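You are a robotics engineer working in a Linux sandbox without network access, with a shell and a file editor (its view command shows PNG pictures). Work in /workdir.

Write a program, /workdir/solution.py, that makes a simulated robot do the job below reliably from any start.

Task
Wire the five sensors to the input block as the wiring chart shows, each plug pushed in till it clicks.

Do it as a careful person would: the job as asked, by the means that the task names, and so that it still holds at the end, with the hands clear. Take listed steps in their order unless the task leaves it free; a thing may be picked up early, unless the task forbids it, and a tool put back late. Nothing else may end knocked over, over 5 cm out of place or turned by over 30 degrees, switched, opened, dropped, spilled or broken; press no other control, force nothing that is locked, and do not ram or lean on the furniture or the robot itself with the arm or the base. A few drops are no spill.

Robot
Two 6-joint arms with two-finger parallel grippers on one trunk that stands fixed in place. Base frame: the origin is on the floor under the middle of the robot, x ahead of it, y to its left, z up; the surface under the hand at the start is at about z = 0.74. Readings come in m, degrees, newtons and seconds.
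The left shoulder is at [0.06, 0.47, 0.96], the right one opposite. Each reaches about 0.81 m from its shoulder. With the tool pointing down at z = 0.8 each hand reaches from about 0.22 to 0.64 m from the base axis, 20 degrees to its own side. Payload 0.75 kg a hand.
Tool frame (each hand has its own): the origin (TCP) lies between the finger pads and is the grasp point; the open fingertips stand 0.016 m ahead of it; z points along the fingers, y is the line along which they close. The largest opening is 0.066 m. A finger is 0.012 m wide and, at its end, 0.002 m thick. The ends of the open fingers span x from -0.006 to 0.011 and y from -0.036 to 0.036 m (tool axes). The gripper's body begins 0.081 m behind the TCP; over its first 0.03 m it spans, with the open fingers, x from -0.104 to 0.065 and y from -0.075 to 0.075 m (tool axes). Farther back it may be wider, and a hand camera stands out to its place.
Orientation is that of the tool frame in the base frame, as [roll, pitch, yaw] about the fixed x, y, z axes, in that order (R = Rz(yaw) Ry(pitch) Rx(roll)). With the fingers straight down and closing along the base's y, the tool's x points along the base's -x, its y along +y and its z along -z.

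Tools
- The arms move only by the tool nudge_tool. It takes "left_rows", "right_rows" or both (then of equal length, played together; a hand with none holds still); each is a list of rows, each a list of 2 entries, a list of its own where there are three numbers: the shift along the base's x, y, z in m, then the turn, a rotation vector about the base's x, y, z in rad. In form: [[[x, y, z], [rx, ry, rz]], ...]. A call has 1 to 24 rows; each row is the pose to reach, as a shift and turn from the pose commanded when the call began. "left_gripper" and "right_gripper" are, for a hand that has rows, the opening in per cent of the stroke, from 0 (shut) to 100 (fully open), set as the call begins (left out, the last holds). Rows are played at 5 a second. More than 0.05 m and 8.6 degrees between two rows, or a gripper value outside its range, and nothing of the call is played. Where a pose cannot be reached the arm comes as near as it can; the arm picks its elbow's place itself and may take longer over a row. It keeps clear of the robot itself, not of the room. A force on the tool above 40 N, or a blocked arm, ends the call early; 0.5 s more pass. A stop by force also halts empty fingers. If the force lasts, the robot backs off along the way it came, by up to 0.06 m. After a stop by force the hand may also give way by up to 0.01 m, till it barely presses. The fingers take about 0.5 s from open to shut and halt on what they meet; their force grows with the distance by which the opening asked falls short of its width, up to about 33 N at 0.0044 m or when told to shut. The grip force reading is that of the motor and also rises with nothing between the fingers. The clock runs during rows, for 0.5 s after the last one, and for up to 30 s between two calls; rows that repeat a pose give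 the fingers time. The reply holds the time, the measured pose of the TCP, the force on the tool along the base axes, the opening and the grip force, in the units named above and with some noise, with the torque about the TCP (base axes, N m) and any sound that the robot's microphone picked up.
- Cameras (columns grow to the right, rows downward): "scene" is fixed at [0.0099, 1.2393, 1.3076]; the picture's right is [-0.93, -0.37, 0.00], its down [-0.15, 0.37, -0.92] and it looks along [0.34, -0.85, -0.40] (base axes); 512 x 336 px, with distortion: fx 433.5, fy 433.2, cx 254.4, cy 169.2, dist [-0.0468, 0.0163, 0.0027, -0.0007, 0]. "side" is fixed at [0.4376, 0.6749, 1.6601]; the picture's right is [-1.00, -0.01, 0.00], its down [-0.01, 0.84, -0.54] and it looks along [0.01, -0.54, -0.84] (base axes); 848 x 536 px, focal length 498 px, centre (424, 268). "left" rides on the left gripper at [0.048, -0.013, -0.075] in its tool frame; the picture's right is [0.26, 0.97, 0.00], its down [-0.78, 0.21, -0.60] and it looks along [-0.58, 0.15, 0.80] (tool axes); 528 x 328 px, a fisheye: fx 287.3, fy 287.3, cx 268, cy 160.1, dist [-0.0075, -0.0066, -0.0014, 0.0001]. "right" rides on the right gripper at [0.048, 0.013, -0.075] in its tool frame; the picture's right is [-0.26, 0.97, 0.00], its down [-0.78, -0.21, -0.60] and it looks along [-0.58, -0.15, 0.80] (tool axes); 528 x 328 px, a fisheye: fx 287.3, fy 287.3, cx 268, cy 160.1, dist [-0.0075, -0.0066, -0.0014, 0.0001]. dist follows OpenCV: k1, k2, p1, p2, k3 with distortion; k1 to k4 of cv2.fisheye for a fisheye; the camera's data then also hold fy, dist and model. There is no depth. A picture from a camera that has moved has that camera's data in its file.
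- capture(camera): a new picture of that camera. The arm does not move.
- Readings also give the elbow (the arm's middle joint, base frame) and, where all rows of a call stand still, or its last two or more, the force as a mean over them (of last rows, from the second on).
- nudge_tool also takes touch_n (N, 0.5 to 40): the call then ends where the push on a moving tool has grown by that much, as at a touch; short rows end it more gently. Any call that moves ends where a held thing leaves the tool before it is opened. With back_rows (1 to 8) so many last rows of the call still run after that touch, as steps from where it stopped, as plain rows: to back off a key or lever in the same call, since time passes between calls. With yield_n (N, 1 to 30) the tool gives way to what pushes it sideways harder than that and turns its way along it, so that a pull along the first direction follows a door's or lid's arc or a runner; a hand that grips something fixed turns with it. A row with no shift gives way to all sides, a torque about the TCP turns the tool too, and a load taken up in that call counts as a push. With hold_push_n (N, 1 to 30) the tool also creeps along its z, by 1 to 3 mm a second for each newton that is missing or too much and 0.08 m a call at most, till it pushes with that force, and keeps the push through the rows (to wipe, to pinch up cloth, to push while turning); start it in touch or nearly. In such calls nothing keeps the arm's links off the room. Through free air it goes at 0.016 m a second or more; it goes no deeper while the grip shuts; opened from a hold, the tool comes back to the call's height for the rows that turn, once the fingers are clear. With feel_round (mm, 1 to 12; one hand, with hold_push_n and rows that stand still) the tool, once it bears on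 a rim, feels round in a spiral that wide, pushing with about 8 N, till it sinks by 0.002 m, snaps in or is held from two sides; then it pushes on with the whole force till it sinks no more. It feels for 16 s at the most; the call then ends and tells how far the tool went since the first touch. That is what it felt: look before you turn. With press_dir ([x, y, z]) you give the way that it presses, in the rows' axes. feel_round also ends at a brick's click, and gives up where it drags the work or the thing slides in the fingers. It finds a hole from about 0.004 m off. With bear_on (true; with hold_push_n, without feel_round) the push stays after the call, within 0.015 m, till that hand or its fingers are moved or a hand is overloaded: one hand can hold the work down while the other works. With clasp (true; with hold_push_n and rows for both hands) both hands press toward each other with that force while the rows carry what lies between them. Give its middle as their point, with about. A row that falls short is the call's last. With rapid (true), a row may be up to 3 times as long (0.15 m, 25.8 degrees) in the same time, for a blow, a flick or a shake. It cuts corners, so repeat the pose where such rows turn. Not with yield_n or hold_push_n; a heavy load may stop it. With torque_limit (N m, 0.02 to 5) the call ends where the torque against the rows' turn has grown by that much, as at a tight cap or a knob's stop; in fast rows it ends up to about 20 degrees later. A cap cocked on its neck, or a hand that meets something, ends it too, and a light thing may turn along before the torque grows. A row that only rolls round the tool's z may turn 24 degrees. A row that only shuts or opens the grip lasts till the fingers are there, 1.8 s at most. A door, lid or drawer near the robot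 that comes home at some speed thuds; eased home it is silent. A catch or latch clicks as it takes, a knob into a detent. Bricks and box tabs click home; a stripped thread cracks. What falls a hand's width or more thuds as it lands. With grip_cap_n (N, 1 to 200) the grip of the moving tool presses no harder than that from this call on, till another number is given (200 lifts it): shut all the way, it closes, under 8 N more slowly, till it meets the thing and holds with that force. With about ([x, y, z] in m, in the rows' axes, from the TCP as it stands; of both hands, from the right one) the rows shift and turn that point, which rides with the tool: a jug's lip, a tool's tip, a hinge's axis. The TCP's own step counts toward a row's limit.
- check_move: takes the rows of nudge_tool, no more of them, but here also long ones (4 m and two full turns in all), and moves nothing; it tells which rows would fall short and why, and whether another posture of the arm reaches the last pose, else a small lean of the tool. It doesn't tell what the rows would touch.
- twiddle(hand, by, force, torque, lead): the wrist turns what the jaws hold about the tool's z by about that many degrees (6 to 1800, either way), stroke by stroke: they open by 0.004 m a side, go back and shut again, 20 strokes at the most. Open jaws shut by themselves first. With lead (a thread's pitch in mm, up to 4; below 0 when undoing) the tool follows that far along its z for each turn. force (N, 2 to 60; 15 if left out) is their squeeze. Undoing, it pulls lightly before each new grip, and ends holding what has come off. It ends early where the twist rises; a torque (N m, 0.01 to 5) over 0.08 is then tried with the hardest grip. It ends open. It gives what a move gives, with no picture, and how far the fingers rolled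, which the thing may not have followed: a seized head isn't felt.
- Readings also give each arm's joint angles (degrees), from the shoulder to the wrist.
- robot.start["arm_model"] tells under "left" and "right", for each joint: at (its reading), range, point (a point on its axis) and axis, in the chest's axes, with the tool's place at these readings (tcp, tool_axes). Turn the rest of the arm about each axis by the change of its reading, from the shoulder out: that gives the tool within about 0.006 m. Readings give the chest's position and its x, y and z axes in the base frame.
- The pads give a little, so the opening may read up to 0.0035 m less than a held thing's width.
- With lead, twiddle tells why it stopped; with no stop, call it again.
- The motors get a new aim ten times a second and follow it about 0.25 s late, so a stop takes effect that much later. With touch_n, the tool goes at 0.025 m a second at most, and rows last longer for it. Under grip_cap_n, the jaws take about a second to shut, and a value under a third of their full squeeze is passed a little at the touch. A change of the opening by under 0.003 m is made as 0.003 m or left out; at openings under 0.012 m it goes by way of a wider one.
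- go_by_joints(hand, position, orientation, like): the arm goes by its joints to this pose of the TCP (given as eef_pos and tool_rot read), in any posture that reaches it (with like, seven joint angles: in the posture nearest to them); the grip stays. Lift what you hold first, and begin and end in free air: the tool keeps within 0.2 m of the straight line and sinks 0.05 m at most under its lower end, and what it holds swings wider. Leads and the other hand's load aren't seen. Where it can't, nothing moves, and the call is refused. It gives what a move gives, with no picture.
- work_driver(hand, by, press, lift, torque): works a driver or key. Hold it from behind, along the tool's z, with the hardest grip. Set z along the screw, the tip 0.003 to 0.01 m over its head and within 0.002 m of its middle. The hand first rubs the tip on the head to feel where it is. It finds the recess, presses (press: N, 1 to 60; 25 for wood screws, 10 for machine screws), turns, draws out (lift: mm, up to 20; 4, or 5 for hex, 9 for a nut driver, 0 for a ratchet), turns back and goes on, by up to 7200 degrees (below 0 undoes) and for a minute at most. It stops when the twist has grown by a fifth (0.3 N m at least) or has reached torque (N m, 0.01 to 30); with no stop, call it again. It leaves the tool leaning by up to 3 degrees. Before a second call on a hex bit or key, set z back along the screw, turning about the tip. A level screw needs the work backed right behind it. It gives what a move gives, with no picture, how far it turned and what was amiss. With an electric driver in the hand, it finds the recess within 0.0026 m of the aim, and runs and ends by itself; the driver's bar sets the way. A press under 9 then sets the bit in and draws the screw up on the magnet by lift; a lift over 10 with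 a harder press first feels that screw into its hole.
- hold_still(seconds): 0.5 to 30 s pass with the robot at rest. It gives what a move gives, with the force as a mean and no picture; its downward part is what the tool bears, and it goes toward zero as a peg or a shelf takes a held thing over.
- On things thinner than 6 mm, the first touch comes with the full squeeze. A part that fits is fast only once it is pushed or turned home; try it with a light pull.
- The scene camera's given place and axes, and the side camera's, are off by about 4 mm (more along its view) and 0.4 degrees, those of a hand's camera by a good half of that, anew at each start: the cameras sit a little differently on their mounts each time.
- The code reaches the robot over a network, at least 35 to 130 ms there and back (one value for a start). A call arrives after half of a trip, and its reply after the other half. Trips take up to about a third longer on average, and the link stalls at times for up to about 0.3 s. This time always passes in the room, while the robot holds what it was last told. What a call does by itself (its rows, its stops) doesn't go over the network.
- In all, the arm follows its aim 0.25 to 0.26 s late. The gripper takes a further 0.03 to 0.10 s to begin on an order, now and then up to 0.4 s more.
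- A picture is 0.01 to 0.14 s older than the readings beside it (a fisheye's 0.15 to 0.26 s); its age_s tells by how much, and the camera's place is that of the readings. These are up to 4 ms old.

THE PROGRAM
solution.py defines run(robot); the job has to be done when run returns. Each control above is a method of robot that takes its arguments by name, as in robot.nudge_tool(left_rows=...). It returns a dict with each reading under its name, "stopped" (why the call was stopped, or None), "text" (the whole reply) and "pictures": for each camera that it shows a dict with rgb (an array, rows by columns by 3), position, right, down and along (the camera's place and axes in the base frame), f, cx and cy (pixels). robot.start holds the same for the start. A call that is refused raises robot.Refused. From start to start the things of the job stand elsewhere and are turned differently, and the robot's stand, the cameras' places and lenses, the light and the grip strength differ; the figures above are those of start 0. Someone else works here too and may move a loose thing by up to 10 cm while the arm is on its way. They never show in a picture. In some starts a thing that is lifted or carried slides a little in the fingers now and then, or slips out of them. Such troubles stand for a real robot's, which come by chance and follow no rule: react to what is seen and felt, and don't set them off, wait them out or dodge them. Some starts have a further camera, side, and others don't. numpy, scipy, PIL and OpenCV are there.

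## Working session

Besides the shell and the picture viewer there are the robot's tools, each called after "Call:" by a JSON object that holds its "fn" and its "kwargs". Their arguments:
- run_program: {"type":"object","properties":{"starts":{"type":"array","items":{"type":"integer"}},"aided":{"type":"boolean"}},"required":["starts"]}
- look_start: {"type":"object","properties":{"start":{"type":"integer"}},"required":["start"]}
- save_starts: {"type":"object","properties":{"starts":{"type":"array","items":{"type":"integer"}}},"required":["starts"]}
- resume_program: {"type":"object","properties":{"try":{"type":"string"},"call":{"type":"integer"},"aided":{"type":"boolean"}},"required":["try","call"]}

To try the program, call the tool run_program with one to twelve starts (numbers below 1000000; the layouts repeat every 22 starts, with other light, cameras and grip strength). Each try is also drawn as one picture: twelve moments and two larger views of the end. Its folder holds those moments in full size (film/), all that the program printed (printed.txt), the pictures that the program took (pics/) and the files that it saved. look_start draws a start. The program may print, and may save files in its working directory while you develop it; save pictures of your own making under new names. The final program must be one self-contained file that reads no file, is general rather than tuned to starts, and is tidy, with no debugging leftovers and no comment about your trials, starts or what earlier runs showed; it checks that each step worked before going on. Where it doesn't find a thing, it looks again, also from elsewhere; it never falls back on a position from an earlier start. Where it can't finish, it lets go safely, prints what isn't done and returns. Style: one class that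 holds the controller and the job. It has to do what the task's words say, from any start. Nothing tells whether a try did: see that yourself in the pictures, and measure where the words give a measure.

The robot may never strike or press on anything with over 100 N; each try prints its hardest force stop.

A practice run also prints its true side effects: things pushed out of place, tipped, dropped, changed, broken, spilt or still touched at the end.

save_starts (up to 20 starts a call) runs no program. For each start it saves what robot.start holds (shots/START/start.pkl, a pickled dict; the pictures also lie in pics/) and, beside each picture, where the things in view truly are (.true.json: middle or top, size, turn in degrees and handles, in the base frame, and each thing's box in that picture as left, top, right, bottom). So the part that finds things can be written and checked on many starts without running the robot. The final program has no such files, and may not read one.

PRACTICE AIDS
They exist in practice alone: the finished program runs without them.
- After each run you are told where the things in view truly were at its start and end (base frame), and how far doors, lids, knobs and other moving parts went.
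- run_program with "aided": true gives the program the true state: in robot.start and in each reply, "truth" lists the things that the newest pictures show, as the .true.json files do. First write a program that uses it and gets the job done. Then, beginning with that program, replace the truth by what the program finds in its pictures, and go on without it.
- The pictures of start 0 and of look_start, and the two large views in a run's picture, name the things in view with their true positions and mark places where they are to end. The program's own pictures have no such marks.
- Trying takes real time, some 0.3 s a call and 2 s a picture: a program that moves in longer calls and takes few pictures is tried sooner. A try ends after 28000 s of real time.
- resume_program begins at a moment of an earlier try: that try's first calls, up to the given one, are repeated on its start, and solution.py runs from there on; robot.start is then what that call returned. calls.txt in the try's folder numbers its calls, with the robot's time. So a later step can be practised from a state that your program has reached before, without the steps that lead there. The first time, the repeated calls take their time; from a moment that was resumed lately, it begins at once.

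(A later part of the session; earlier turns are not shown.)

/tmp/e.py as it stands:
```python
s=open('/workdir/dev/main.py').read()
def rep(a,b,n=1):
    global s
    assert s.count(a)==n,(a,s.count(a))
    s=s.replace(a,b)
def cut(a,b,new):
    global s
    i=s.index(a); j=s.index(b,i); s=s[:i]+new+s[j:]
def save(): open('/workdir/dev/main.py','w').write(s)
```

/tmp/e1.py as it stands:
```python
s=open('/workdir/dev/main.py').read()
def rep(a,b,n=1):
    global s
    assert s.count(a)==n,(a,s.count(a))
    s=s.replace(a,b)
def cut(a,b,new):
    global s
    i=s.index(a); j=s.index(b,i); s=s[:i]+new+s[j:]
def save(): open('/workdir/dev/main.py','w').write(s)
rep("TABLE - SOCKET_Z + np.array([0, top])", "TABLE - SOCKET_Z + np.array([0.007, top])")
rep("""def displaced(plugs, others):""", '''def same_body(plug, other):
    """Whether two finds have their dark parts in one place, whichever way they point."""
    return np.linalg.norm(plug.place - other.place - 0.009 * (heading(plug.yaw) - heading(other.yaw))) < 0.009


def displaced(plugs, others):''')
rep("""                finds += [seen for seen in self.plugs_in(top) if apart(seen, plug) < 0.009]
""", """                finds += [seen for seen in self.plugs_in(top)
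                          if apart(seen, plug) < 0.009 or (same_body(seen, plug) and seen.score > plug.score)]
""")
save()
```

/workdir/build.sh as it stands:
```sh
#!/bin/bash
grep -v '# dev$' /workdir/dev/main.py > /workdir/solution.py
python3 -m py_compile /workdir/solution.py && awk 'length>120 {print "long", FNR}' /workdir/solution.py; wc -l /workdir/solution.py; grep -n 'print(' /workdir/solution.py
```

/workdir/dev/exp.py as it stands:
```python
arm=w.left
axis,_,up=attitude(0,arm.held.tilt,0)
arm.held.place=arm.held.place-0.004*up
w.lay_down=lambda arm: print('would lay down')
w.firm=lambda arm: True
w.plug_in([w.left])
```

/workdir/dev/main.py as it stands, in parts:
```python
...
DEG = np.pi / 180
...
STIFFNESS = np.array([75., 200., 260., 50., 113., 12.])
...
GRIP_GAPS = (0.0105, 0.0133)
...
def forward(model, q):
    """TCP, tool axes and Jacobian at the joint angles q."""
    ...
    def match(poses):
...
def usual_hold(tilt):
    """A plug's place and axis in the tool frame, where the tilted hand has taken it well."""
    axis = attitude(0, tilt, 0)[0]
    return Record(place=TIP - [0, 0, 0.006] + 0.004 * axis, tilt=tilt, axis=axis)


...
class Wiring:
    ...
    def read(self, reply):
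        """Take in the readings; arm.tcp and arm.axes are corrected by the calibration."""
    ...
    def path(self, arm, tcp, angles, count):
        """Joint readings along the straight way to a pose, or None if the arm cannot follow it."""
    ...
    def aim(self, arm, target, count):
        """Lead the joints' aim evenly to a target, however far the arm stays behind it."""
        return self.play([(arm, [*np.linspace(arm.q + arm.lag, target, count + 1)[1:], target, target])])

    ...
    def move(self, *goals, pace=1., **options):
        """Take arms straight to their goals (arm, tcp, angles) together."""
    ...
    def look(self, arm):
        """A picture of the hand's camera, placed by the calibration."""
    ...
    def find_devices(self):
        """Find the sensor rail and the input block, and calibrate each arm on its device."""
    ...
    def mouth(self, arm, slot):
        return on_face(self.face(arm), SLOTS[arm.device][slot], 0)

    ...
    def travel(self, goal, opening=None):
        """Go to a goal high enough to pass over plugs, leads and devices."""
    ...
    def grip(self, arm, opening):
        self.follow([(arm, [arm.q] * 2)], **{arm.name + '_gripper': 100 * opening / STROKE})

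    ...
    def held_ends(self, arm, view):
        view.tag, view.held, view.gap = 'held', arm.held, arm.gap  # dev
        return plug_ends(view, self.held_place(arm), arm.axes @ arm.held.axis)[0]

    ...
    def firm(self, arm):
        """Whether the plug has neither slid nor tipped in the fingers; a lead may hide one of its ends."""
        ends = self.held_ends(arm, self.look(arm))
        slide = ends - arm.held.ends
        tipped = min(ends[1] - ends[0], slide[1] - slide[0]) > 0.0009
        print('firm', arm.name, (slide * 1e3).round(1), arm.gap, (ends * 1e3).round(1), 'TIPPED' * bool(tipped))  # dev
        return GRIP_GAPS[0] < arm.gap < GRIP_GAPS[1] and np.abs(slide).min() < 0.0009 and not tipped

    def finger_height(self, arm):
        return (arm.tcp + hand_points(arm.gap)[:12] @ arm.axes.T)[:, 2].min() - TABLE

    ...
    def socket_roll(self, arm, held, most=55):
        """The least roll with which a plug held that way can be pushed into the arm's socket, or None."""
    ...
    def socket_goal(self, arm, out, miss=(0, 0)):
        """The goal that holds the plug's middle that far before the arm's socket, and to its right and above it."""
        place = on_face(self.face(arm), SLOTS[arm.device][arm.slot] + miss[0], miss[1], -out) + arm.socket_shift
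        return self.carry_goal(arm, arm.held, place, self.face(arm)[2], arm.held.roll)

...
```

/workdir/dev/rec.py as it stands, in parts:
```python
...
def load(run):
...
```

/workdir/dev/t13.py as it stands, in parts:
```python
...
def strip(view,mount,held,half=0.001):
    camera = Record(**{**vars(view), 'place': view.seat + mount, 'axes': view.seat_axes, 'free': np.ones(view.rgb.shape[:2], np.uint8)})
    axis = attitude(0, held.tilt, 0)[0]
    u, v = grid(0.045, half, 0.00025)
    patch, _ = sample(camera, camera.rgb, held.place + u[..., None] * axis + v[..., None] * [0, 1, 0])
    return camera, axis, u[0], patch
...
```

Call:
{"fn": "resume_program", "kwargs": {"try": "049_start406", "call": 386}}

```text
start 406: the program ran to its end; ended at 653 s after 26 calls; force stops 2, the hardest at 56 N; side effects: sw lead2 a is still touched; sw lead2 b is still touched; picture: runs/056_start406/film.png
truly, at the start (base frame, m): sensor lead middle [0.354, -0.117, 0.746]; sensor plug middle [0.317, 0.21, 0.746], turned 6.0 degrees; sensor plug middle [0.387, -0.439, 0.746], turned 166.0 degrees; sensor lead middle [0.354, 0.084, 0.744]; sensor plug middle [0.369, 0.418, 0.746], turned 178.0 degrees; sensor plug middle [0.347, -0.25, 0.746], turned 5.0 degrees; sensor lead middle [0.38, -0.042, 0.743]; sensor plug middle [0.392, 0.292, 0.747], turned 180.0 degrees; sensor plug middle [0.358, -0.375, 0.747], turned 178.0 degrees; sensor lead middle [0.426, 0.069, 0.743]; sensor plug middle [0.45, 0.403, 0.747], turned -4.0 degrees; sensor plug middle [0.401, -0.265, 0.747], turned 177.0 degrees; sensor lead middle [0.461, -0.104, 0.743]; sensor plug middle [0.446, 0.23, 0.747], turned -177.0 degrees; sensor plug middle [0.477, -0.438, 0.747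], turned -177.0 degrees; wiring chart middle [0.775, -0.054, 0.873], turned -105.0 degrees
truly, at the end (base frame, m): sensor lead middle [0.343, -0.122, 0.744]; sensor plug middle [0.322, 0.211, 0.746], turned -180.0 degrees; sensor lead middle [0.328, 0.087, 0.744]; sensor plug middle [0.369, 0.418, 0.746], turned 178.0 degrees; sensor plug middle [0.329, -0.245, 0.746], turned 9.0 degrees; sensor lead middle [0.361, 0.114, 0.763]; sensor plug middle [0.463, 0.142, 0.797], turned -127.0 degrees; sensor plug middle [0.323, -0.156, 0.767], turned 169.0 degrees; sensor lead middle [0.346, 0.065, 0.759]; sensor plug middle [0.5, 0.245, 0.79], turned 88.0 degrees; sensor plug middle [0.499, -0.1, 0.789], turned 105.0 degrees; sensor lead middle [0.381, 0.107, 0.763]; sensor plug middle [0.499, 0.348, 0.789], turned 87.0 degrees; sensor plug middle [0.499, -0.141, 0.789], turned 92.0 degrees; wiring chart middle [0.775, -0.054, 0.873], turned -105.0 degrees
[391] ring left [ 0. -0.  0.] 10 0
[392] push left 4 0.033   [ 1.2 -1.  33.1] [0.2 0.2 0.3] [-8.  7.  1.]
[393] push left 4 0.0305   [ 0.5 -0.1 30.1] [ 0.1 -0.2  0.1] [-7.  7.  0.]
[394] push left 4 0.028   [ 0.4 -0.9 27.4] [ 0.1 -0.2  0.1] [-8.  6.  0.]
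[395] push left 4 0   [-0.3 -0.1 21.9] [-0.   0.  -0.1] [-8.  6.  0.] [0. 0. 0.] [ 0. -0.  0.]
[396] push left 4 5   [-0.2 -0.  18.7] [-0.3  0.2 -0.1] [-8.  4.  0.] [ 5. -0.  0.] [ 0.  2. -0.]
[397] push left 4 10   [-0.4 -0.4 18. ] [-0.3 -0.2  0.3] [-23.  10.   3.] [10. -0.  0.] [15. -4. -3.]
[398] push left 4 14   [-0.5 -0.4 17.8] [-0.3 -0.2  0.4] [-18.   4.   3.] [14. -0.  0.] [10.  2. -3.]
[399] push left 4 17   [-0.5 -0.3 17.5] [-0.3 -0.2  0.4] [-27.   8.  -0.] [17. -0.  0.] [19. -2.  1.]
[400] push left 4 20   [-0.4 -0.4 16.7] [-0.3 -0.1  0.3] [-23.   2.   3.] [20. -0.  0.] [15.  4. -2.]
[401] push left 4 23   [-0.5  0.8 15.2] [-0.5  0.1  0.5] [-39.  12.  -1.] [23. -0.  0.] [31. -6.  2.]
[402] push left 4 26 the force on the tool passed i  [ 0.2  0.9 14.8] [-0.6 -0.1  0.6] [-1.  0.  2.] [26. -0.  0.] [-7.  6. -2.]
[403] push left 4 10   [-0.2  0.8 14.7] [-0.5 -0.1  0.5] [-19.   5.   3.] [10. -0.  0.] [11.  1. -2.]
[404] push left 4 20   [-0.6  0.8 14.6] [-0.4  0.   0.5] [-24.   2.   1.] [20. -0.  0.] [16.  4. -1.]
[405] push left 4 34   [-0.7  1.7 10.3] [-0.2  0.9  0.2] [-34.   9.  -2.] [34. -7.  0.] [26. -2.  2.]
[406] push left 4 10   [-0.3  1.8 10.3] [0.1 0.8 0.1] [-11.   0.   4.] [10. -0.  0.] [ 4.  6. -3.]
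[407] push left 4 20   [-0.7  2.  10.2] [0.  0.7 0.2] [-35.  12.  -5.] [20. -0.  0.] [27. -6.  6.]
[408] push left 4 38 the force on the tool passed i  [-0.1  3.1  5.8] [ 0.   1.4 -0.3] [-1.  1.  3.] [ 38. -12.   0.] [-6.  5. -2.]
[409] try left [ 0.5 -0.2] [ 0.4 -0.9 27.4] stuck 0.0059 38
[409] NO CLICK left stuck
[410] stands left [5.9 4.6] [0.05 0.25]
[412] would lay down
```

```bash
cd /workdir && cat /tmp/e.py - > /tmp/e1.py <<'EOF'
cut("    def firm(self, arm):", "    def finger_height(self, arm):", '''    def firm(self, arm):
        """Whether the plug has neither slid nor tipped in the fingers, nor points down; a lead may hide one end."""
        ends = self.held_ends(arm, self.look(arm))
        slide, now, before = ends - arm.held.ends, ends[1] - ends[0], arm.held.ends[1] - arm.held.ends[0]
        tipped = min(now, now - before) > 0.0009 or max(now, before) < -0.003
        print('firm', arm.name, (slide * 1e3).round(1), arm.gap, (ends * 1e3).round(1), 'TIPPED' * bool(tipped))  # dev
        return GRIP_GAPS[0] < arm.gap < GRIP_GAPS[1] and np.abs(slide).min() < 0.0009 and not tipped

''')
save()
EOF
python3 /tmp/e1.py && cp dev/main.py dev/main_v16.py && ./build.sh && python3 - <<'EOF'
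import re,glob
n=0
for f in sorted(glob.glob('/workdir/runs/0[3-4]*_start*/log.txt')):
    for line in open(f):
        m=re.match(r'\[(\d+)\] firm (left|right) \[(.*?)\] (\S+) \[(.*?)\]',line)
        if m:
            n+=1
            s=[float(x) for x in m.group(3).split()]; e=[float(x) for x in m.group(5).split()]
            now=e[1]-e[0]; before=now-(s[1]-s[0])
            if max(now,before)<-2.4: print(f.split('/')[-2],line.strip(),round(now,1),round(before,1))
print(n)
EOF
python3 -m pyflakes solution.py 2>/dev/null; grep -n "#" solution.py
```

```text
1434 /workdir/solution.py
1040:            print(f'The {arm.name} hand missed a plug.')
1196:        print(f'The {arm.name} hand lays its plug down to take it anew.')
1356:                print(f'A plug has come out of the {arm.device}.')
1390:                print(f'Trying again: {error}.')
1392:                print(f'Putting a lead off: {error}.')
1426:            print(f'Stopped: {error}.')
1430:                print(f'Not wired: {name}.')
045_start351 [181] firm right [-0.   0.2] 0.0119 [-0.  -2.6] -2.6 -2.8
045_start351 [193] firm right [-0.   0.2] 0.0119 [-0.  -2.6] -2.6 -2.8
046_start395 [268] firm right [-0.2  0.3] 0.0119 [ 2.4 -0.5] -2.9 -3.4
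046_start395 [285] firm right [-0.3  0.3] 0.0119 [ 2.4 -0.5] -2.9 -3.5
046_start395 [297] firm right [-0.3  0.5] 0.0119 [ 2.4 -0.3] -2.7 -3.5
046_start395 [309] firm right [-0.3  0.5] 0.0119 [ 2.4 -0.3] -2.7 -3.5
046_start395 [321] firm right [-0.3  0.5] 0.0119 [ 2.4 -0.3] -2.7 -3.5
046_start395 [333] firm right [-0.5  0.5] 0.0119 [ 2.2 -0.3] -2.5 -3.5
049_start406 [298] firm left [1.8 0.8] 0.0117 [5.1 0.8] -4.3 -3.3
049_start406 [313] firm left [1.8 0.8] 0.0117 [5.1 0.8] -4.3 -3.3
049_start406 [325] firm left [1.5 0.7] 0.0117 [4.9 0.8] -4.1 -3.3
049_start406 [337] firm left [1.5 0.8] 0.0117 [4.9 0.8] -4.1 -3.4
049_start406 [349] firm left [1.8 0.7] 0.0117 [5.1 0.8] -4.3 -3.2
049_start406 [361] firm left [1.5 0.5] 0.0117 [4.9 0.6] -4.3 -3.3
049_start406 [391] firm left [-0.7  0.3] 0.0117 [4.4 0.1] -4.3 -5.3
548
12:# Lengths are in m, angles in rad.
22:# Half width, front, back and top of the boxes that a device fills.
29:# Rear, front, radius and lightness of a plug's cable, boot, body, collar and pin.
43:# How far a held plug's middle is before the face, from just short of the socket till the fingers have slid along it.
45:# The farthest that the aim may lie from the tool before the arm counts as blocked.
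49:# Points to look down on for plugs: how far before the devices, and how far out from the middle.
55:# ---------------------------------------------------------------- geometry
126:# ---------------------------------------------------------------- pictures
552:# ---------------------------------------------------------------- controller and job
562:    # ------------------------------------------------------------ moving
663:    # ------------------------------------------------------------ looking and calibrating
791:    # ------------------------------------------------------------ places
864:    # ------------------------------------------------------------ finding plugs
946:    # ------------------------------------------------------------ taking plugs
1112:    # ------------------------------------------------------------ carrying plugs
1203:    # ------------------------------------------------------------ plugging in
1360:    # ------------------------------------------------------------ the job
```

Call:
{"fn": "run_program", "kwargs": {"starts": [660,661,662,663,673,674,675,676,677,678,679,680]}}

```text
start 660: the program ran to its end; ended at 649 s after 433 calls; force stops 2, the hardest at 40 N; side effects: none; picture: runs/057_start660/film.png
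truly, at the start (base frame, m): sensor lead middle [0.353, 0.095, 0.744]; sensor plug middle [0.396, 0.426, 0.746], turned 170.0 degrees; sensor plug middle [0.34, -0.238, 0.746], turned -2.0 degrees; sensor lead middle [0.368, 0.172, 0.743]; sensor plug middle [0.346, 0.498, 0.747], turned -11.0 degrees; sensor plug middle [0.387, -0.158, 0.747], turned -176.0 degrees; sensor lead middle [0.484, 0.014, 0.743]; sensor plug middle [0.526, 0.346, 0.747], turned 175.0 degrees; sensor plug middle [0.428, -0.316, 0.747], turned 172.0 degrees; sensor lead middle [0.405, 0.098, 0.743]; sensor plug middle [0.412, 0.432, 0.747], turned 178.0 degrees; sensor plug middle [0.398, -0.237, 0.747], turned -3.0 degrees; sensor lead middle [0.453, 0.078, 0.744]; sensor plug middle [0.449, 0.412, 0.746], turned 2.0 degrees; sensor plug middle [0.51, -0.242, 0.747], turned -145.0 degrees
truly, at the end (base frame, m): sensor lead middle [0.442, 0.137, 0.764]; sensor plug middle [0.55, 0.397, 0.79], turned 89.0 degrees; sensor plug middle [0.55, -0.126, 0.79], turned 91.0 degrees; sensor lead middle [0.413, 0.075, 0.757]; sensor plug middle [0.55, 0.241, 0.79], turned 38.0 degrees; sensor plug middle [0.55, -0.084, 0.79], turned -106.0 degrees; sensor lead middle [0.451, 0.128, 0.755]; sensor plug middle [0.55, 0.345, 0.79], turned 88.0 degrees; sensor plug middle [0.549, 0.0, 0.79], turned -95.0 degrees; sensor lead middle [0.437, 0.048, 0.761]; sensor plug middle [0.55, 0.293, 0.79], turned -89.0 degrees; sensor plug middle [0.55, -0.21, 0.79], turned 90.0 degrees; sensor lead middle [0.439, 0.201, 0.759]; sensor plug middle [0.55, 0.449, 0.79], turned 90.0 degrees; sensor plug middle [0.549, -0.042, 0.789], turned 105.0 degrees

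start 661: the program ran to its end; ended at 622 s after 425 calls; force stops 2, the hardest at 40 N; side effects: none; picture: runs/057_start661/film.png
truly, at the start (base frame, m): sensor lead middle [0.251, 0.132, 0.743]; sensor plug middle [0.236, 0.467, 0.747], turned 2.0 degrees; sensor plug middle [0.266, -0.202, 0.747], turned -176.0 degrees; sensor lead middle [0.252, 0.195, 0.744]; sensor plug middle [0.281, 0.519, 0.746], turned -171.0 degrees; sensor plug middle [0.302, -0.108, 0.751], turned 32.0 degrees; sensor lead middle [0.294, 0.119, 0.745]; sensor plug middle [0.28, 0.444, 0.747], turned 8.0 degrees; sensor plug middle [0.323, -0.206, 0.746], turned 179.0 degrees; sensor lead middle [0.444, 0.195, 0.743]; sensor plug middle [0.439, 0.529, 0.747], turned 1.0 degrees; sensor plug middle [0.448, -0.14, 0.747], turned -179.0 degrees; sensor lead middle [0.334, 0.046, 0.743]; sensor plug middle [0.398, 0.372, 0.747], turned 169.0 degrees; sensor plug middle [0.272, -0.28, 0.747], turned -8.0 degrees; wiring chart middle [0.658, 0.099, 0.873], turned -88.0 degrees
truly, at the end (base frame, m): sensor lead middle [0.345, 0.139, 0.763]; sensor plug middle [0.45, 0.397, 0.79], turned -85.0 degrees; sensor plug middle [0.449, -0.126, 0.791], turned -86.0 degrees; sensor lead middle [0.313, 0.118, 0.757]; sensor plug middle [0.449, 0.242, 0.789], turned -88.0 degrees; sensor plug middle [0.45, -0.084, 0.79], turned -92.0 degrees; sensor lead middle [0.344, 0.054, 0.759]; sensor plug middle [0.45, 0.293, 0.789], turned 85.0 degrees; sensor plug middle [0.45, -0.21, 0.79], turned 90.0 degrees; sensor lead middle [0.311, 0.133, 0.761]; sensor plug middle [0.449, 0.345, 0.789], turned 87.0 degrees; sensor plug middle [0.45, 0.0, 0.79], turned 92.0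 degrees; sensor lead middle [0.338, 0.199, 0.756]; sensor plug middle [0.45, 0.449, 0.79], turned 90.0 degrees; sensor plug middle [0.449, -0.042, 0.789], turned -155.0 degrees
The right hand lays its plug down to take it anew.

start 662: the program ran to its end; ended at 556 s after 387 calls; force stops 0; side effects: none; picture: runs/057_start662/film.png
truly, at the start (base frame, m): sensor lead middle [0.313, 0.132, 0.743]; sensor plug middle [0.298, 0.466, 0.747], turned 1.0 degrees; sensor plug middle [0.352, -0.198, 0.747], turned -162.0 degrees; sensor lead middle [0.345, 0.188, 0.743]; sensor plug middle [0.334, 0.522, 0.747], turned -177.0 degrees; sensor plug middle [0.357, -0.147, 0.747], turned -178.0 degrees; sensor lead middle [0.287, -0.01, 0.743]; sensor plug middle [0.278, 0.324, 0.746], turned -3.0 degrees; sensor plug middle [0.294, -0.344, 0.746], turned -179.0 degrees; sensor lead middle [0.391, 0.132, 0.743]; sensor plug middle [0.377, 0.466, 0.747], turned 2.0 degrees; sensor plug middle [0.404, -0.203, 0.747], turned -177.0 degrees; sensor lead middle [0.377, -0.001, 0.743]; sensor plug middle [0.358, 0.333, 0.747], turned -176.0 degrees; sensor plug middle [0.397, -0.336, 0.747], turned -176.0 degrees; wiring chart middle [0.728, 0.125, 0.873], turned -78.0 degrees
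truly, at the end (base frame, m): sensor lead middle [0.388, 0.048, 0.763]; sensor plug middle [0.5, 0.293, 0.79], turned -72.0 degrees; sensor plug middle [0.5, -0.21, 0.79], turned 125.0 degrees; sensor lead middle [0.354, 0.083, 0.756]; sensor plug middle [0.5, 0.241, 0.79], turned 79.0 degrees; sensor plug middle [0.5, -0.084, 0.79], turned -158.0 degrees; sensor lead middle [0.361, 0.136, 0.761]; sensor plug middle [0.5, 0.345, 0.79], turned -87.0 degrees; sensor plug middle [0.5, 0.0, 0.79], turned -92.0 degrees; sensor lead middle [0.398, 0.136, 0.758]; sensor plug middle [0.5, 0.397, 0.79], turned -89.0 degrees; sensor plug middle [0.5, -0.126, 0.79], turned 149.0 degrees; sensor lead middle [0.392, 0.205, 0.757]; sensor plug middle [0.499, 0.449, 0.789], turned -11.0 degrees; sensor plug middle [0.499, -0.042, 0.789], turned -167.0 degrees

start 663: the program ran to its end; ended at 619 s after 417 calls; force stops 1, the hardest at 40 N; side effects: none; picture: runs/057_start663/film.png
truly, at the start (base frame, m): sensor lead middle [0.348, -0.031, 0.743]; sensor plug middle [0.339, 0.303, 0.747], turned 1.0 degrees; sensor plug middle [0.357, -0.366, 0.747], turned -177.0 degrees; sensor lead middle [0.386, 0.053, 0.743]; sensor plug middle [0.394, 0.387, 0.746], turned -178.0 degrees; sensor plug middle [0.386, -0.28, 0.746], turned 5.0 degrees; sensor lead middle [0.374, -0.032, 0.743]; sensor plug middle [0.374, 0.3, 0.747], turned -177.0 degrees; sensor plug middle [0.412, -0.361, 0.747], turned -175.0 degrees; sensor lead middle [0.463, -0.071, 0.743]; sensor plug middle [0.476, 0.264, 0.747], turned -3.0 degrees; sensor plug middle [0.449, -0.405, 0.747], turned 178.0 degrees; sensor lead middle [0.508, -0.01, 0.743]; sensor plug middle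 [0.532, 0.324, 0.747], turned 177.0 degrees; sensor plug middle [0.485, -0.344, 0.747], turned 176.0 degrees
truly, at the end (base frame, m): sensor lead middle [0.435, -0.108, 0.764]; sensor plug middle [0.55, 0.143, 0.789], turned 87.0 degrees; sensor plug middle [0.55, -0.36, 0.79], turned 121.0 degrees; sensor lead middle [0.409, -0.038, 0.755]; sensor plug middle [0.55, 0.091, 0.79], turned 86.0 degrees; sensor plug middle [0.55, -0.234, 0.789], turned 94.0 degrees; sensor lead middle [0.442, -0.012, 0.763]; sensor plug middle [0.549, 0.247, 0.789], turned -81.0 degrees; sensor plug middle [0.55, -0.276, 0.79], turned -124.0 degrees; sensor lead middle [0.44, 0.052, 0.757]; sensor plug middle [0.55, 0.299, 0.789], turned -82.0 degrees; sensor plug middle [0.55, -0.192, 0.79], turned -100.0 degrees; sensor lead middle [0.424, 0.02, 0.757]; sensor plug middle [0.55, 0.195, 0.79], turned 89.0 degrees; sensor plug middle [0.55, -0.15, 0.79], turned 146.0 degrees
The left hand lays its plug down to take it anew.

start 673: the program ran to its end; ended at 747 s after 491 calls; force stops 2, the hardest at 40 N; side effects: none; picture: runs/057_start673/film.png
truly, at the start (base frame, m): sensor lead middle [0.339, 0.066, 0.743]; sensor plug middle [0.304, 0.399, 0.747], turned 6.0 degrees; sensor plug middle [0.374, -0.267, 0.747], turned 3.0 degrees; sensor lead middle [0.37, 0.253, 0.743]; sensor plug middle [0.374, 0.587, 0.747], turned 180.0 degrees; sensor plug middle [0.391, -0.08, 0.747], turned -168.0 degrees; sensor lead middle [0.423, 0.099, 0.744]; sensor plug middle [0.375, 0.421, 0.747], turned -173.0 degrees; sensor plug middle [0.494, -0.225, 0.747], turned -175.0 degrees; sensor lead middle [0.406, 0.18, 0.743]; sensor plug middle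 [0.41, 0.51, 0.746], turned 9.0 degrees; sensor plug middle [0.398, -0.153, 0.747], turned 177.0 degrees; sensor lead middle [0.461, 0.057, 0.743]; sensor plug middle [0.48, 0.387, 0.746], turned -3.0 degrees; sensor plug middle [0.421, -0.271, 0.746], turned 178.0 degrees
truly, at the end (base frame, m): sensor lead middle [0.386, 0.09, 0.766]; sensor plug middle [0.5, 0.343, 0.79], turned -89.0 degrees; sensor plug middle [0.5, -0.16, 0.79], turned 103.0 degrees; sensor lead middle [0.352, 0.148, 0.756]; sensor plug middle [0.5, 0.291, 0.79], turned -89.0 degrees; sensor plug middle [0.499, -0.034, 0.789], turned 160.0 degrees; sensor lead middle [0.356, 0.194, 0.756]; sensor plug middle [0.499, 0.395, 0.789], turned 84.0 degrees; sensor plug middle [0.499, 0.05, 0.789], turned 126.0 degrees; sensor lead middle [0.399, 0.193, 0.759]; sensor plug middle [0.5, 0.447, 0.79], turned -89.0 degrees; sensor plug middle [0.499, -0.076, 0.789], turned -97.0 degrees; sensor lead middle [0.387, 0.239, 0.76]; sensor plug middle [0.499, 0.499, 0.79], turned 89.0 degrees; sensor plug middle [0.499, 0.009, 0.789], turned 96.0 degrees
The right hand lays its plug down to take it anew.
The left hand lays its plug down to take it anew.

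start 674: the program ran to its end; ended at 553 s after 392 calls; force stops 2, the hardest at 40 N; side effects: none; picture: runs/057_start674/film.png
truly, at the start (base frame, m): sensor lead middle [0.35, 0.007, 0.743]; sensor plug middle [0.335, 0.342, 0.747], turned 2.0 degrees; sensor plug middle [0.364, -0.327, 0.747], turned -177.0 degrees; sensor lead middle [0.376, 0.075, 0.743]; sensor plug middle [0.366, 0.41, 0.747], turned -178.0 degrees; sensor plug middle [0.387, -0.259, 0.747], turned -178.0 degrees; sensor lead middle [0.526, 0.108, 0.743]; sensor plug middle [0.527, 0.442, 0.747], turned -8.0 degrees; sensor plug middle [0.523, -0.226, 0.747], turned 179.0 degrees; sensor lead middle [0.45, 0.02, 0.743]; sensor plug middle [0.475, 0.354, 0.747], turned -4.0 degrees; sensor plug middle [0.425, -0.314, 0.747], turned 176.0 degrees; sensor lead middle [0.495, 0.049, 0.743]; sensor plug middle [0.539, 0.371, 0.748], turned -57.0 degrees; sensor plug middle [0.504, -0.284, 0.747], turned 178.0 degrees
truly, at the end (base frame, m): sensor lead middle [0.444, 0.09, 0.763]; sensor plug middle [0.549, 0.346, 0.789], turned 11.0 degrees; sensor plug middle [0.55, -0.176, 0.79], turned 96.0 degrees; sensor lead middle [0.435, -0.009, 0.765]; sensor plug middle [0.55, 0.243, 0.789], turned 22.0 degrees; sensor plug middle [0.55, -0.26, 0.791], turned -50.0 degrees; sensor lead middle [0.433, 0.156, 0.758]; sensor plug middle [0.549, 0.398, 0.789], turned 86.0 degrees; sensor plug middle [0.55, -0.092, 0.79], turned -97.0 degrees; sensor lead middle [0.414, 0.038, 0.755]; sensor plug middle [0.55, 0.191, 0.79], turned -57.0 degrees; sensor plug middle [0.55, -0.134, 0.79], turned 111.0 degrees; sensor lead middle [0.423, 0.093, 0.758]; sensor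 plug middle [0.55, 0.295, 0.79], turned 89.0 degrees; sensor plug middle [0.55, -0.05, 0.79], turned -91.0 degrees

start 675: the program ran to its end; ended at 612 s after 425 calls; force stops 0; side effects: none; picture: runs/057_start675/film.png
truly, at the start (base frame, m): sensor lead middle [0.32, -0.047, 0.743]; sensor plug middle [0.312, 0.287, 0.746], turned 1.0 degrees; sensor plug middle [0.34, -0.38, 0.747], turned -160.0 degrees; sensor lead middle [0.392, 0.131, 0.743]; sensor plug middle [0.446, 0.457, 0.747], turned 171.0 degrees; sensor plug middle [0.354, -0.199, 0.747], turned -9.0 degrees; sensor lead middle [0.455, -0.084, 0.743]; sensor plug middle [0.48, 0.25, 0.747], turned 179.0 degrees; sensor plug middle [0.43, -0.418, 0.747], turned 176.0 degrees; sensor lead middle [0.419, 0.031, 0.743]; sensor plug middle [0.403, 0.363, 0.748], turned -156.0 degrees; sensor plug middle [0.414, -0.301, 0.747], turned 0.0 degrees; sensor lead middle [0.367, -0.144, 0.743]; sensor plug middle [0.449, 0.178, 0.747], turned -24.0 degrees; sensor plug middle [0.302, -0.471, 0.747], turned 169.0 degrees
truly, at the end (base frame, m): sensor lead middle [0.392, -0.051, 0.758]; sensor plug middle [0.499, 0.193, 0.789], turned -83.0 degrees; sensor plug middle [0.5, -0.31, 0.79], turned -92.0 degrees; sensor lead middle [0.407, 0.058, 0.762]; sensor plug middle [0.499, 0.142, 0.79], turned -90.0 degrees; sensor plug middle [0.5, -0.183, 0.79], turned -92.0 degrees; sensor lead middle [0.363, 0.049, 0.755]; sensor plug middle [0.499, 0.245, 0.789], turned 84.0 degrees; sensor plug middle [0.499, -0.1, 0.789], turned 145.0 degrees; sensor lead middle [0.402, 0.036, 0.758]; sensor plug middle [0.499, 0.296, 0.79], turned -87.0 degrees; sensor plug middle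 [0.5, -0.226, 0.79], turned -90.0 degrees; sensor lead middle [0.401, 0.081, 0.759]; sensor plug middle [0.499, 0.349, 0.79], turned -87.0 degrees; sensor plug middle [0.5, -0.142, 0.79], turned -92.0 degrees
Trying again: a plug slipped out of the right hand.

start 676: the program ran to its end; ended at 603 s after 401 calls; force stops 0; side effects: none; picture: runs/057_start676/film.png
truly, at the start (base frame, m): sensor lead middle [0.29, 0.097, 0.743]; sensor plug middle [0.295, 0.431, 0.747], turned -1.0 degrees; sensor plug middle [0.285, -0.238, 0.747], turned -180.0 degrees; sensor lead middle [0.364, -0.019, 0.743]; sensor plug middle [0.346, 0.316, 0.747], turned -176.0 degrees; sensor plug middle [0.383, -0.353, 0.747], turned -177.0 degrees; sensor lead middle [0.382, 0.098, 0.743]; sensor plug middle [0.373, 0.432, 0.747], turned -175.0 degrees; sensor plug middle [0.389, -0.237, 0.747], turned -178.0 degrees; sensor lead middle [0.446, 0.12, 0.743]; sensor plug middle [0.467, 0.454, 0.747], turned -4.0 degrees; sensor plug middle [0.425, -0.214, 0.747], turned 177.0 degrees; sensor lead middle [0.485, 0.023, 0.743]; sensor plug middle [0.474, 0.357, 0.747], turned -177.0 degrees; sensor plug middle [0.498, -0.312, 0.747], turned -178.0 degrees
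truly, at the end (base frame, m): sensor lead middle [0.386, -0.009, 0.766]; sensor plug middle [0.5, 0.243, 0.79], turned -76.0 degrees; sensor plug middle [0.5, -0.26, 0.79], turned -142.0 degrees; sensor lead middle [0.347, 0.025, 0.757]; sensor plug middle [0.499, 0.191, 0.79], turned 72.0 degrees; sensor plug middle [0.5, -0.134, 0.79], turned -107.0 degrees; sensor lead middle [0.398, 0.089, 0.759]; sensor plug middle [0.5, 0.347, 0.79], turned -86.0 degrees; sensor plug middle [0.5, -0.176, 0.791], turned 14.0 degrees; sensor lead middle [0.392, 0.146, 0.757]; sensor plug middle [0.5, 0.399, 0.789], turned 86.0 degrees; sensor plug middle [0.5, -0.092, 0.79], turned -98.0 degrees; sensor lead middle [0.362, 0.13, 0.761]; sensor plug middle [0.5, 0.295, 0.79], turned 89.0 degrees; sensor plug middle [0.5, -0.05, 0.79], turned 91.0 degrees

start 677: the program ran to its end; ended at 587 s after 394 calls; force stops 0; side effects: none; picture: runs/057_start677/film.png
truly, at the start (base frame, m): sensor lead middle [0.248, 0.044, 0.743]; sensor plug middle [0.246, 0.379, 0.747], turned 0.0 degrees; sensor plug middle [0.249, -0.291, 0.747], turned -179.0 degrees; sensor lead middle [0.282, 0.121, 0.743]; sensor plug middle [0.289, 0.456, 0.747], turned 179.0 degrees; sensor plug middle [0.275, -0.214, 0.747], turned 179.0 degrees; sensor lead middle [0.337, -0.005, 0.743]; sensor plug middle [0.343, 0.33, 0.747], turned -178.0 degrees; sensor plug middle [0.331, -0.34, 0.747], turned 179.0 degrees; sensor lead middle [0.409, 0.153, 0.743]; sensor plug middle [0.436, 0.48, 0.746], turned -7.0 degrees; sensor plug middle [0.364, -0.168, 0.747], turned 159.0 degrees; sensor lead middle [0.401, 0.026, 0.745]; sensor plug middle [0.403, 0.356, 0.746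], turned -8.0 degrees; sensor plug middle [0.369, -0.303, 0.746], turned 174.0 degrees
truly, at the end (base frame, m): sensor lead middle [0.337, -0.008, 0.761]; sensor plug middle [0.45, 0.243, 0.79], turned -90.0 degrees; sensor plug middle [0.45, -0.26, 0.79], turned -90.0 degrees; sensor lead middle [0.343, 0.085, 0.76]; sensor plug middle [0.449, 0.347, 0.79], turned -67.0 degrees; sensor plug middle [0.45, -0.176, 0.79], turned -94.0 degrees; sensor lead middle [0.326, 0.065, 0.757]; sensor plug middle [0.45, 0.191, 0.79], turned -87.0 degrees; sensor plug middle [0.45, -0.134, 0.79], turned -91.0 degrees; sensor lead middle [0.362, 0.173, 0.757]; sensor plug middle [0.449, 0.295, 0.79], turned -88.0 degrees; sensor plug middle [0.45, -0.05, 0.79], turned -92.0 degrees; sensor lead middle [0.342, 0.14, 0.76]; sensor plug middle [0.449, 0.399, 0.79], turned -86.0 degrees; sensor plug middle [0.45, -0.092, 0.789], turned -93.0 degrees

start 678: the program ran to its end; ended at 578 s after 395 calls; force stops 1, the hardest at 40 N; side effects: none; picture: runs/057_start678/film.png
truly, at the start (base frame, m): sensor lead middle [0.4, -0.187, 0.743]; sensor plug middle [0.369, 0.146, 0.747], turned 5.0 degrees; sensor plug middle [0.431, -0.52, 0.747], turned -174.0 degrees; sensor lead middle [0.342, -0.063, 0.743]; sensor plug middle [0.334, 0.271, 0.747], turned -178.0 degrees; sensor plug middle [0.352, -0.398, 0.747], turned -178.0 degrees; sensor lead middle [0.523, 0.029, 0.743]; sensor plug middle [0.532, 0.362, 0.747], turned 175.0 degrees; sensor plug middle [0.522, -0.303, 0.747], turned -178.0 degrees; sensor lead middle [0.46, -0.06, 0.743]; sensor plug middle [0.463, 0.275, 0.747], turned -1.0 degrees; sensor plug middle [0.457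, -0.395, 0.747], turned -180.0 degrees; sensor lead middle [0.537, -0.064, 0.744]; sensor plug middle [0.551, 0.269, 0.746], turned 178.0 degrees; sensor plug middle [0.538, -0.399, 0.746], turned 0.0 degrees
truly, at the end (base frame, m): sensor lead middle [0.439, -0.108, 0.761]; sensor plug middle [0.55, 0.143, 0.79], turned 90.0 degrees; sensor plug middle [0.55, -0.36, 0.791], turned -8.0 degrees; sensor lead middle [0.448, -0.011, 0.767]; sensor plug middle [0.55, 0.247, 0.79], turned 85.0 degrees; sensor plug middle [0.55, -0.276, 0.79], turned -92.0 degrees; sensor lead middle [0.446, 0.003, 0.76]; sensor plug middle [0.548, 0.092, 0.79], turned -94.0 degrees; sensor plug middle [0.55, -0.234, 0.79], turned -91.0 degrees; sensor lead middle [0.397, 0.027, 0.756]; sensor plug middle [0.55, 0.195, 0.79], turned -52.0 degrees; sensor plug middle [0.55, -0.15, 0.79], turned 113.0 degrees; sensor lead middle [0.44, 0.043, 0.759]; sensor plug middle [0.55, 0.299, 0.79], turned 91.0 degrees; sensor plug middle [0.55, -0.192, 0.79], turned 93.0 degrees

start 679: the program ran to its end; ended at 571 s after 391 calls; force stops 0; side effects: none; picture: runs/057_start679/film.png
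truly, at the start (base frame, m): sensor lead middle [0.346, 0.044, 0.743]; sensor plug middle [0.341, 0.379, 0.747], turned 1.0 degrees; sensor plug middle [0.35, -0.29, 0.747], turned -178.0 degrees; sensor lead middle [0.389, 0.025, 0.743]; sensor plug middle [0.394, 0.36, 0.747], turned 180.0 degrees; sensor plug middle [0.385, -0.31, 0.747], turned 179.0 degrees; sensor lead middle [0.477, 0.063, 0.743]; sensor plug middle [0.503, 0.394, 0.746], turned 1.0 degrees; sensor plug middle [0.437, -0.268, 0.746], turned 175.0 degrees; sensor lead middle [0.488, 0.051, 0.744]; sensor plug middle [0.441, 0.37, 0.746], turned -7.0 degrees; sensor plug middle [0.533, -0.268, 0.747], turned 177.0 degrees; sensor lead middle [0.499, -0.033, 0.743]; sensor plug middle [0.516, 0.3, 0.747], turned -3.0 degrees; sensor plug middle [0.481, -0.365, 0.747], turned -173.0 degrees; wiring chart middle [0.723, 0.043, 0.873], turned -89.0 degrees
truly, at the end (base frame, m): sensor lead middle [0.447, 0.039, 0.763]; sensor plug middle [0.55, 0.297, 0.79], turned 55.0 degrees; sensor plug middle [0.55, -0.226, 0.789], turned 167.0 degrees; sensor lead middle [0.437, -0.047, 0.762]; sensor plug middle [0.55, 0.193, 0.79], turned 88.0 degrees; sensor plug middle [0.549, -0.31, 0.789], turned -134.0 degrees; sensor lead middle [0.436, 0.103, 0.757]; sensor plug middle [0.55, 0.349, 0.79], turned 89.0 degrees; sensor plug middle [0.55, -0.142, 0.79], turned -115.0 degrees; sensor lead middle [0.409, 0.034, 0.759]; sensor plug middle [0.549, 0.244, 0.789], turned -85.0 degrees; sensor plug middle [0.549, -0.1, 0.789], turned -98.0 degrees; sensor lead middle [0.426, -0.004, 0.755]; sensor plug middle [0.55, 0.141, 0.79], turned 90.0 degrees; sensor plug middle [0.55, -0.184, 0.79], turned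 -97.0 degrees

start 680: the program ran to its end; ended at 617 s after 412 calls; force stops 3, the hardest at 40 N; side effects: none; picture: runs/057_start680/film.png
truly, at the start (base frame, m): sensor lead middle [0.489, 0.02, 0.743]; sensor plug middle [0.532, 0.347, 0.746], turned -9.0 degrees; sensor plug middle [0.433, -0.3, 0.747], turned -173.0 degrees; sensor lead middle [0.378, 0.05, 0.743]; sensor plug middle [0.387, 0.385, 0.747], turned 179.0 degrees; sensor plug middle [0.374, -0.285, 0.747], turned -179.0 degrees; sensor lead middle [0.409, 0.123, 0.744]; sensor plug middle [0.415, 0.456, 0.746], turned 177.0 degrees; sensor plug middle [0.484, -0.189, 0.747], turned 33.0 degrees; sensor lead middle [0.468, 0.183, 0.743]; sensor plug middle [0.458, 0.518, 0.747], turned 2.0 degrees; sensor plug middle [0.492, -0.15, 0.747], turned -171.0 degrees; sensor lead middle [0.519, 0.09, 0.744]; sensor plug middle [0.498, 0.403, 0.746], turned 161.0 degrees; sensor plug middle [0.529, -0.232, 0.746], turned 1.0 degrees
truly, at the end (base frame, m): sensor lead middle [0.431, 0.142, 0.756]; sensor plug middle [0.549, 0.345, 0.789], turned -79.0 degrees; sensor plug middle [0.55, 0.0, 0.79], turned -89.0 degrees; sensor lead middle [0.437, 0.044, 0.761]; sensor plug middle [0.549, 0.293, 0.79], turned -41.0 degrees; sensor plug middle [0.55, -0.21, 0.789], turned -125.0 degrees; sensor lead middle [0.442, 0.137, 0.764]; sensor plug middle [0.549, 0.397, 0.79], turned -87.0 degrees; sensor plug middle [0.55, -0.126, 0.79], turned -91.0 degrees; sensor lead middle [0.465, 0.135, 0.755]; sensor plug middle [0.549, 0.242, 0.789], turned -86.0 degrees; sensor plug middle [0.549, -0.084, 0.789], turned -93.0 degrees; sensor lead middle [0.436, 0.2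, 0.76]; sensor plug middle [0.55, 0.449, 0.79], turned -89.0 degrees; sensor plug middle [0.55, -0.042, 0.79], turned -91.0 degrees
```

```bash
cd /workdir && cp solution.py dev/final_v2.py && tail -3 runs/057_start678/calls.txt; ls shots | head -50 | tr '\n' ' '
```

```text
393 575.6 s nudge_tool
394 576.8 s nudge_tool
395 577.9 s nudge_tool
0 1 10 11 12 13 14 15 16 17 18 19 2 20 21 22 23 24 25 26 27 28 29 3 30 300 301 302 303 304 305 306 307 308 309 31 310 311 312 313 314 315 316 317 318 319 32 33 34 35 
```

Call:
{"fn": "save_starts", "kwargs": {"starts": [678]}}

```text
shots/678: start.pkl, pics/000_scene.true.json, pics/000_right.true.json, pics/000_left.true.json, pics/000_side.true.json
```

View /workdir/runs/057_start678/film.png

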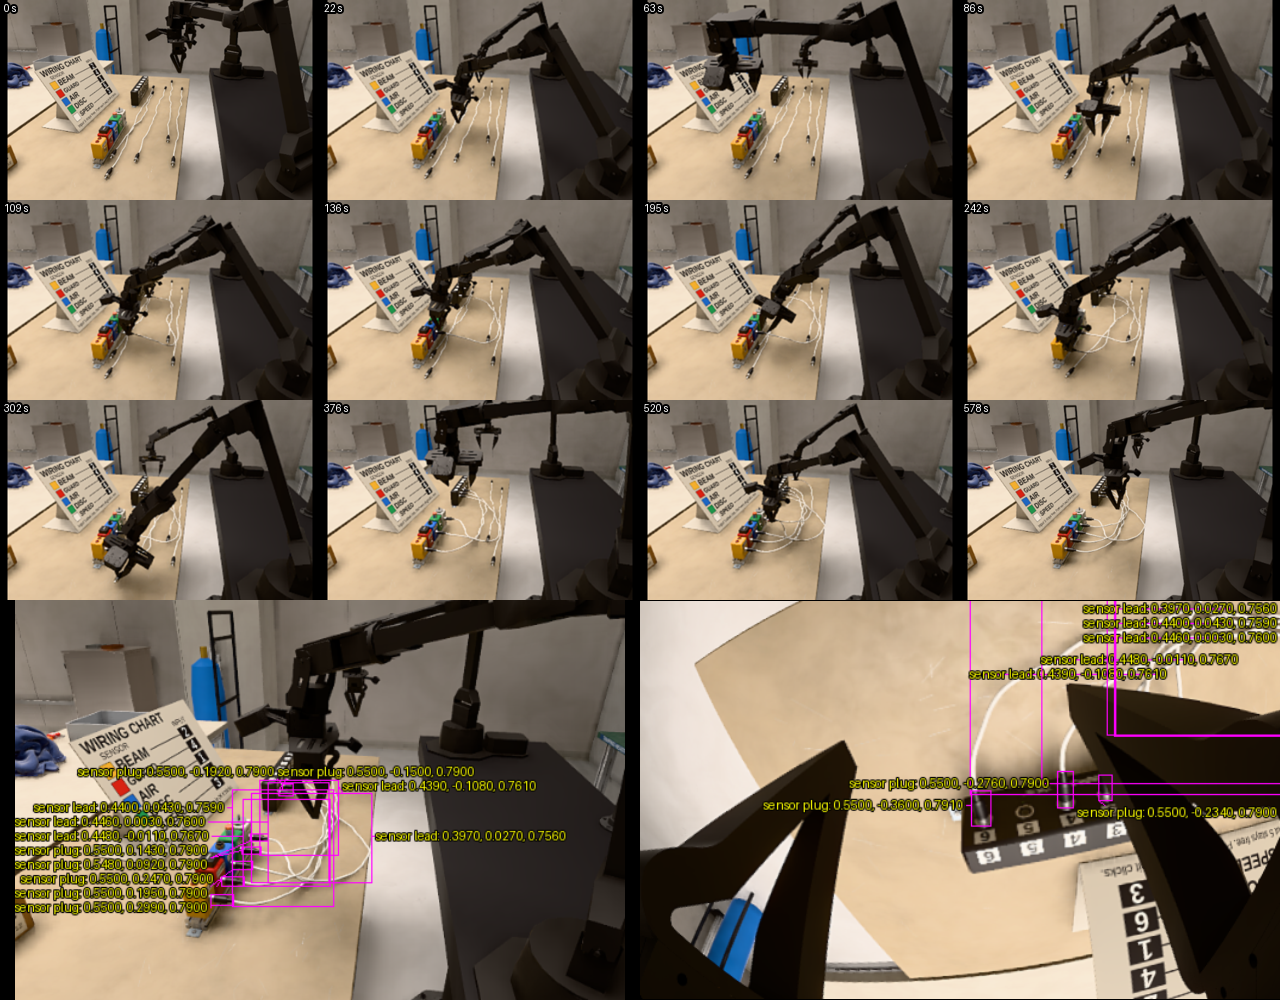

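```bash
cd /workdir && cat > solution.py <<'EOF'
import sys; sys.path.insert(0,'/workdir/dev')
import pickle, numpy as np, main
from main import *
main.print=lambda *a:None
def run(robot):
    s=pickle.load(open('/workdir/shots/678/start.pkl','rb'))
    class H:
        start={**s,**{k:v for k,v in robot.start.items()},'arm_model':s['arm_model'],'chest position':s['chest position']}; Refused=robot.Refused
        def __getattr__(self,n): return getattr(robot,n)
    w=Wiring(H()); w.find_devices()
    arm=w.left; arm.slot=4; arm.filled=[0,1,2,3]; y=w.mouth(arm,4)[1]
    def show(tag):
        heard=w.reply.get('heard'); f=np.round(arm.force)
        for t in robot.capture(camera='left')['truth']:
            if t['name']=='sensor plug' and abs(t['centre'][1]-y)<0.015: print(tag,t['centre'],t['tilt'],f,heard,arm.gap)
    hold=usual_hold(10*DEG); hold.roll=w.socket_roll(arm,hold); arm.held=hold
    goal=w.socket_goal(arm,0.021); arm.held=None
    w.travel((arm,goal[1]+[0,0,0.05],goal[2]),0.03); show('above')
    w.move(goal,pace=0.4); w.grip(arm,0); show('gripped')
    q0=arm.q.copy(); give=forward(arm.model,q0+arm.offset)[2][:3].T/STIFFNESS[:,None]
    for f in (4,8,12,16,20,24,28,32,36):
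        w.aim(arm,q0+give@np.array([-f,0,0]),3); show(f)
        if arm.tcp[0]<goal[1][0]-0.015: break
EOF
echo
```

```text
(no output)
```

Call:
{"fn": "resume_program", "kwargs": {"try": "057_start678", "call": 395, "aided": true}}

```text
start 678: the program crashed; ended at 645 s after 61 calls; force stops 1, the hardest at 40 N; side effects: none; picture: runs/059_start678/film.png
truly, at the start (base frame, m): sensor lead middle [0.4, -0.187, 0.743]; sensor plug middle [0.369, 0.146, 0.747], turned 5.0 degrees; sensor plug middle [0.431, -0.52, 0.747], turned -174.0 degrees; sensor lead middle [0.342, -0.063, 0.743]; sensor plug middle [0.334, 0.271, 0.747], turned -178.0 degrees; sensor plug middle [0.352, -0.398, 0.747], turned -178.0 degrees; sensor lead middle [0.523, 0.029, 0.743]; sensor plug middle [0.532, 0.362, 0.747], turned 175.0 degrees; sensor plug middle [0.522, -0.303, 0.747], turned -178.0 degrees; sensor lead middle [0.46, -0.06, 0.743]; sensor plug middle [0.463, 0.275, 0.747], turned -1.0 degrees; sensor plug middle [0.457, -0.395, 0.747], turned -180.0 degrees; sensor lead middle [0.537, -0.064, 0.744]; sensor plug middle [0.551, 0.269, 0.746], turned 178.0 degrees; sensor plug middle [0.538, -0.399, 0.746], turned 0.0 degrees
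truly, at the end (base frame, m): sensor lead middle [0.439, -0.108, 0.761]; sensor plug middle [0.55, 0.143, 0.79], turned 90.0 degrees; sensor plug middle [0.55, -0.36, 0.791], turned -8.0 degrees; sensor lead middle [0.448, -0.011, 0.767]; sensor plug middle [0.55, 0.247, 0.79], turned 85.0 degrees; sensor plug middle [0.55, -0.276, 0.79], turned -92.0 degrees; sensor lead middle [0.446, 0.003, 0.76]; sensor plug middle [0.548, 0.092, 0.79], turned -94.0 degrees; sensor plug middle [0.55, -0.234, 0.79], turned -91.0 degrees; sensor lead middle [0.397, 0.027, 0.756]; sensor plug middle [0.55, 0.195, 0.79], turned -52.0 degrees; sensor plug middle [0.55, -0.15, 0.79], turned 113.0 degrees; sensor lead middle [0.44, 0.043, 0.759]; sensor plug middle [0.55, 0.299, 0.79], turned 91.0 degrees; sensor plug middle [0.55, -0.192, 0.79], turned 93.0 degrees; wiring chart middle [0.827, -0.054, 0.873], turned -94.0 degrees
Traceback (most recent call last):
  File "solution.py", line 10, in run
    w=Wiring(H()); w.find_devices()
                   ~~~~~~~~~~~~~~^^
  File "/workdir/dev/main.py", line 775, in find_devices
    raise RuntimeError(f'the {arms[0].device} was not found')
RuntimeError: the rail was not found
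```

```bash
cd /workdir && python3 - <<'EOF'
s=open('solution.py').read()
s=s.replace("main.print=lambda *a:None\n","")
s=s.replace("w=Wiring(H()); w.find_devices()","""w=Wiring(H()); w.calibrated=lambda arm: True
    found=main.find_face
    main.find_face=lambda view,kind,y:(1,np.array([0.55,0.195 if kind=='rail' else -0.255,0.]))
    w.find_devices()""")
open('solution.py','w').write(s)
EOF
cat solution.py
```

```text
import sys; sys.path.insert(0,'/workdir/dev')
import pickle, numpy as np, main
from main import *
def run(robot):
    s=pickle.load(open('/workdir/shots/678/start.pkl','rb'))
    class H:
        start={**s,**{k:v for k,v in robot.start.items()},'arm_model':s['arm_model'],'chest position':s['chest position']}; Refused=robot.Refused
        def __getattr__(self,n): return getattr(robot,n)
    w=Wiring(H()); w.calibrated=lambda arm: True
    found=main.find_face
    main.find_face=lambda view,kind,y:(1,np.array([0.55,0.195 if kind=='rail' else -0.255,0.]))
    w.find_devices()
    arm=w.left; arm.slot=4; arm.filled=[0,1,2,3]; y=w.mouth(arm,4)[1]
    def show(tag):
        heard=w.reply.get('heard'); f=np.round(arm.force)
        for t in robot.capture(camera='left')['truth']:
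            if t['name']=='sensor plug' and abs(t['centre'][1]-y)<0.015: print(tag,t['centre'],t['tilt'],f,heard,arm.gap)
    hold=usual_hold(10*DEG); hold.roll=w.socket_roll(arm,hold); arm.held=hold
    goal=w.socket_goal(arm,0.021); arm.held=None
    w.travel((arm,goal[1]+[0,0,0.05],goal[2]),0.03); show('above')
    w.move(goal,pace=0.4); w.grip(arm,0); show('gripped')
    q0=arm.q.copy(); give=forward(arm.model,q0+arm.offset)[2][:3].T/STIFFNESS[:,None]
    for f in (4,8,12,16,20,24,28,32,36):
        w.aim(arm,q0+give@np.array([-f,0,0]),3); show(f)
        if arm.tcp[0]<goal[1][0]-0.015: break
```

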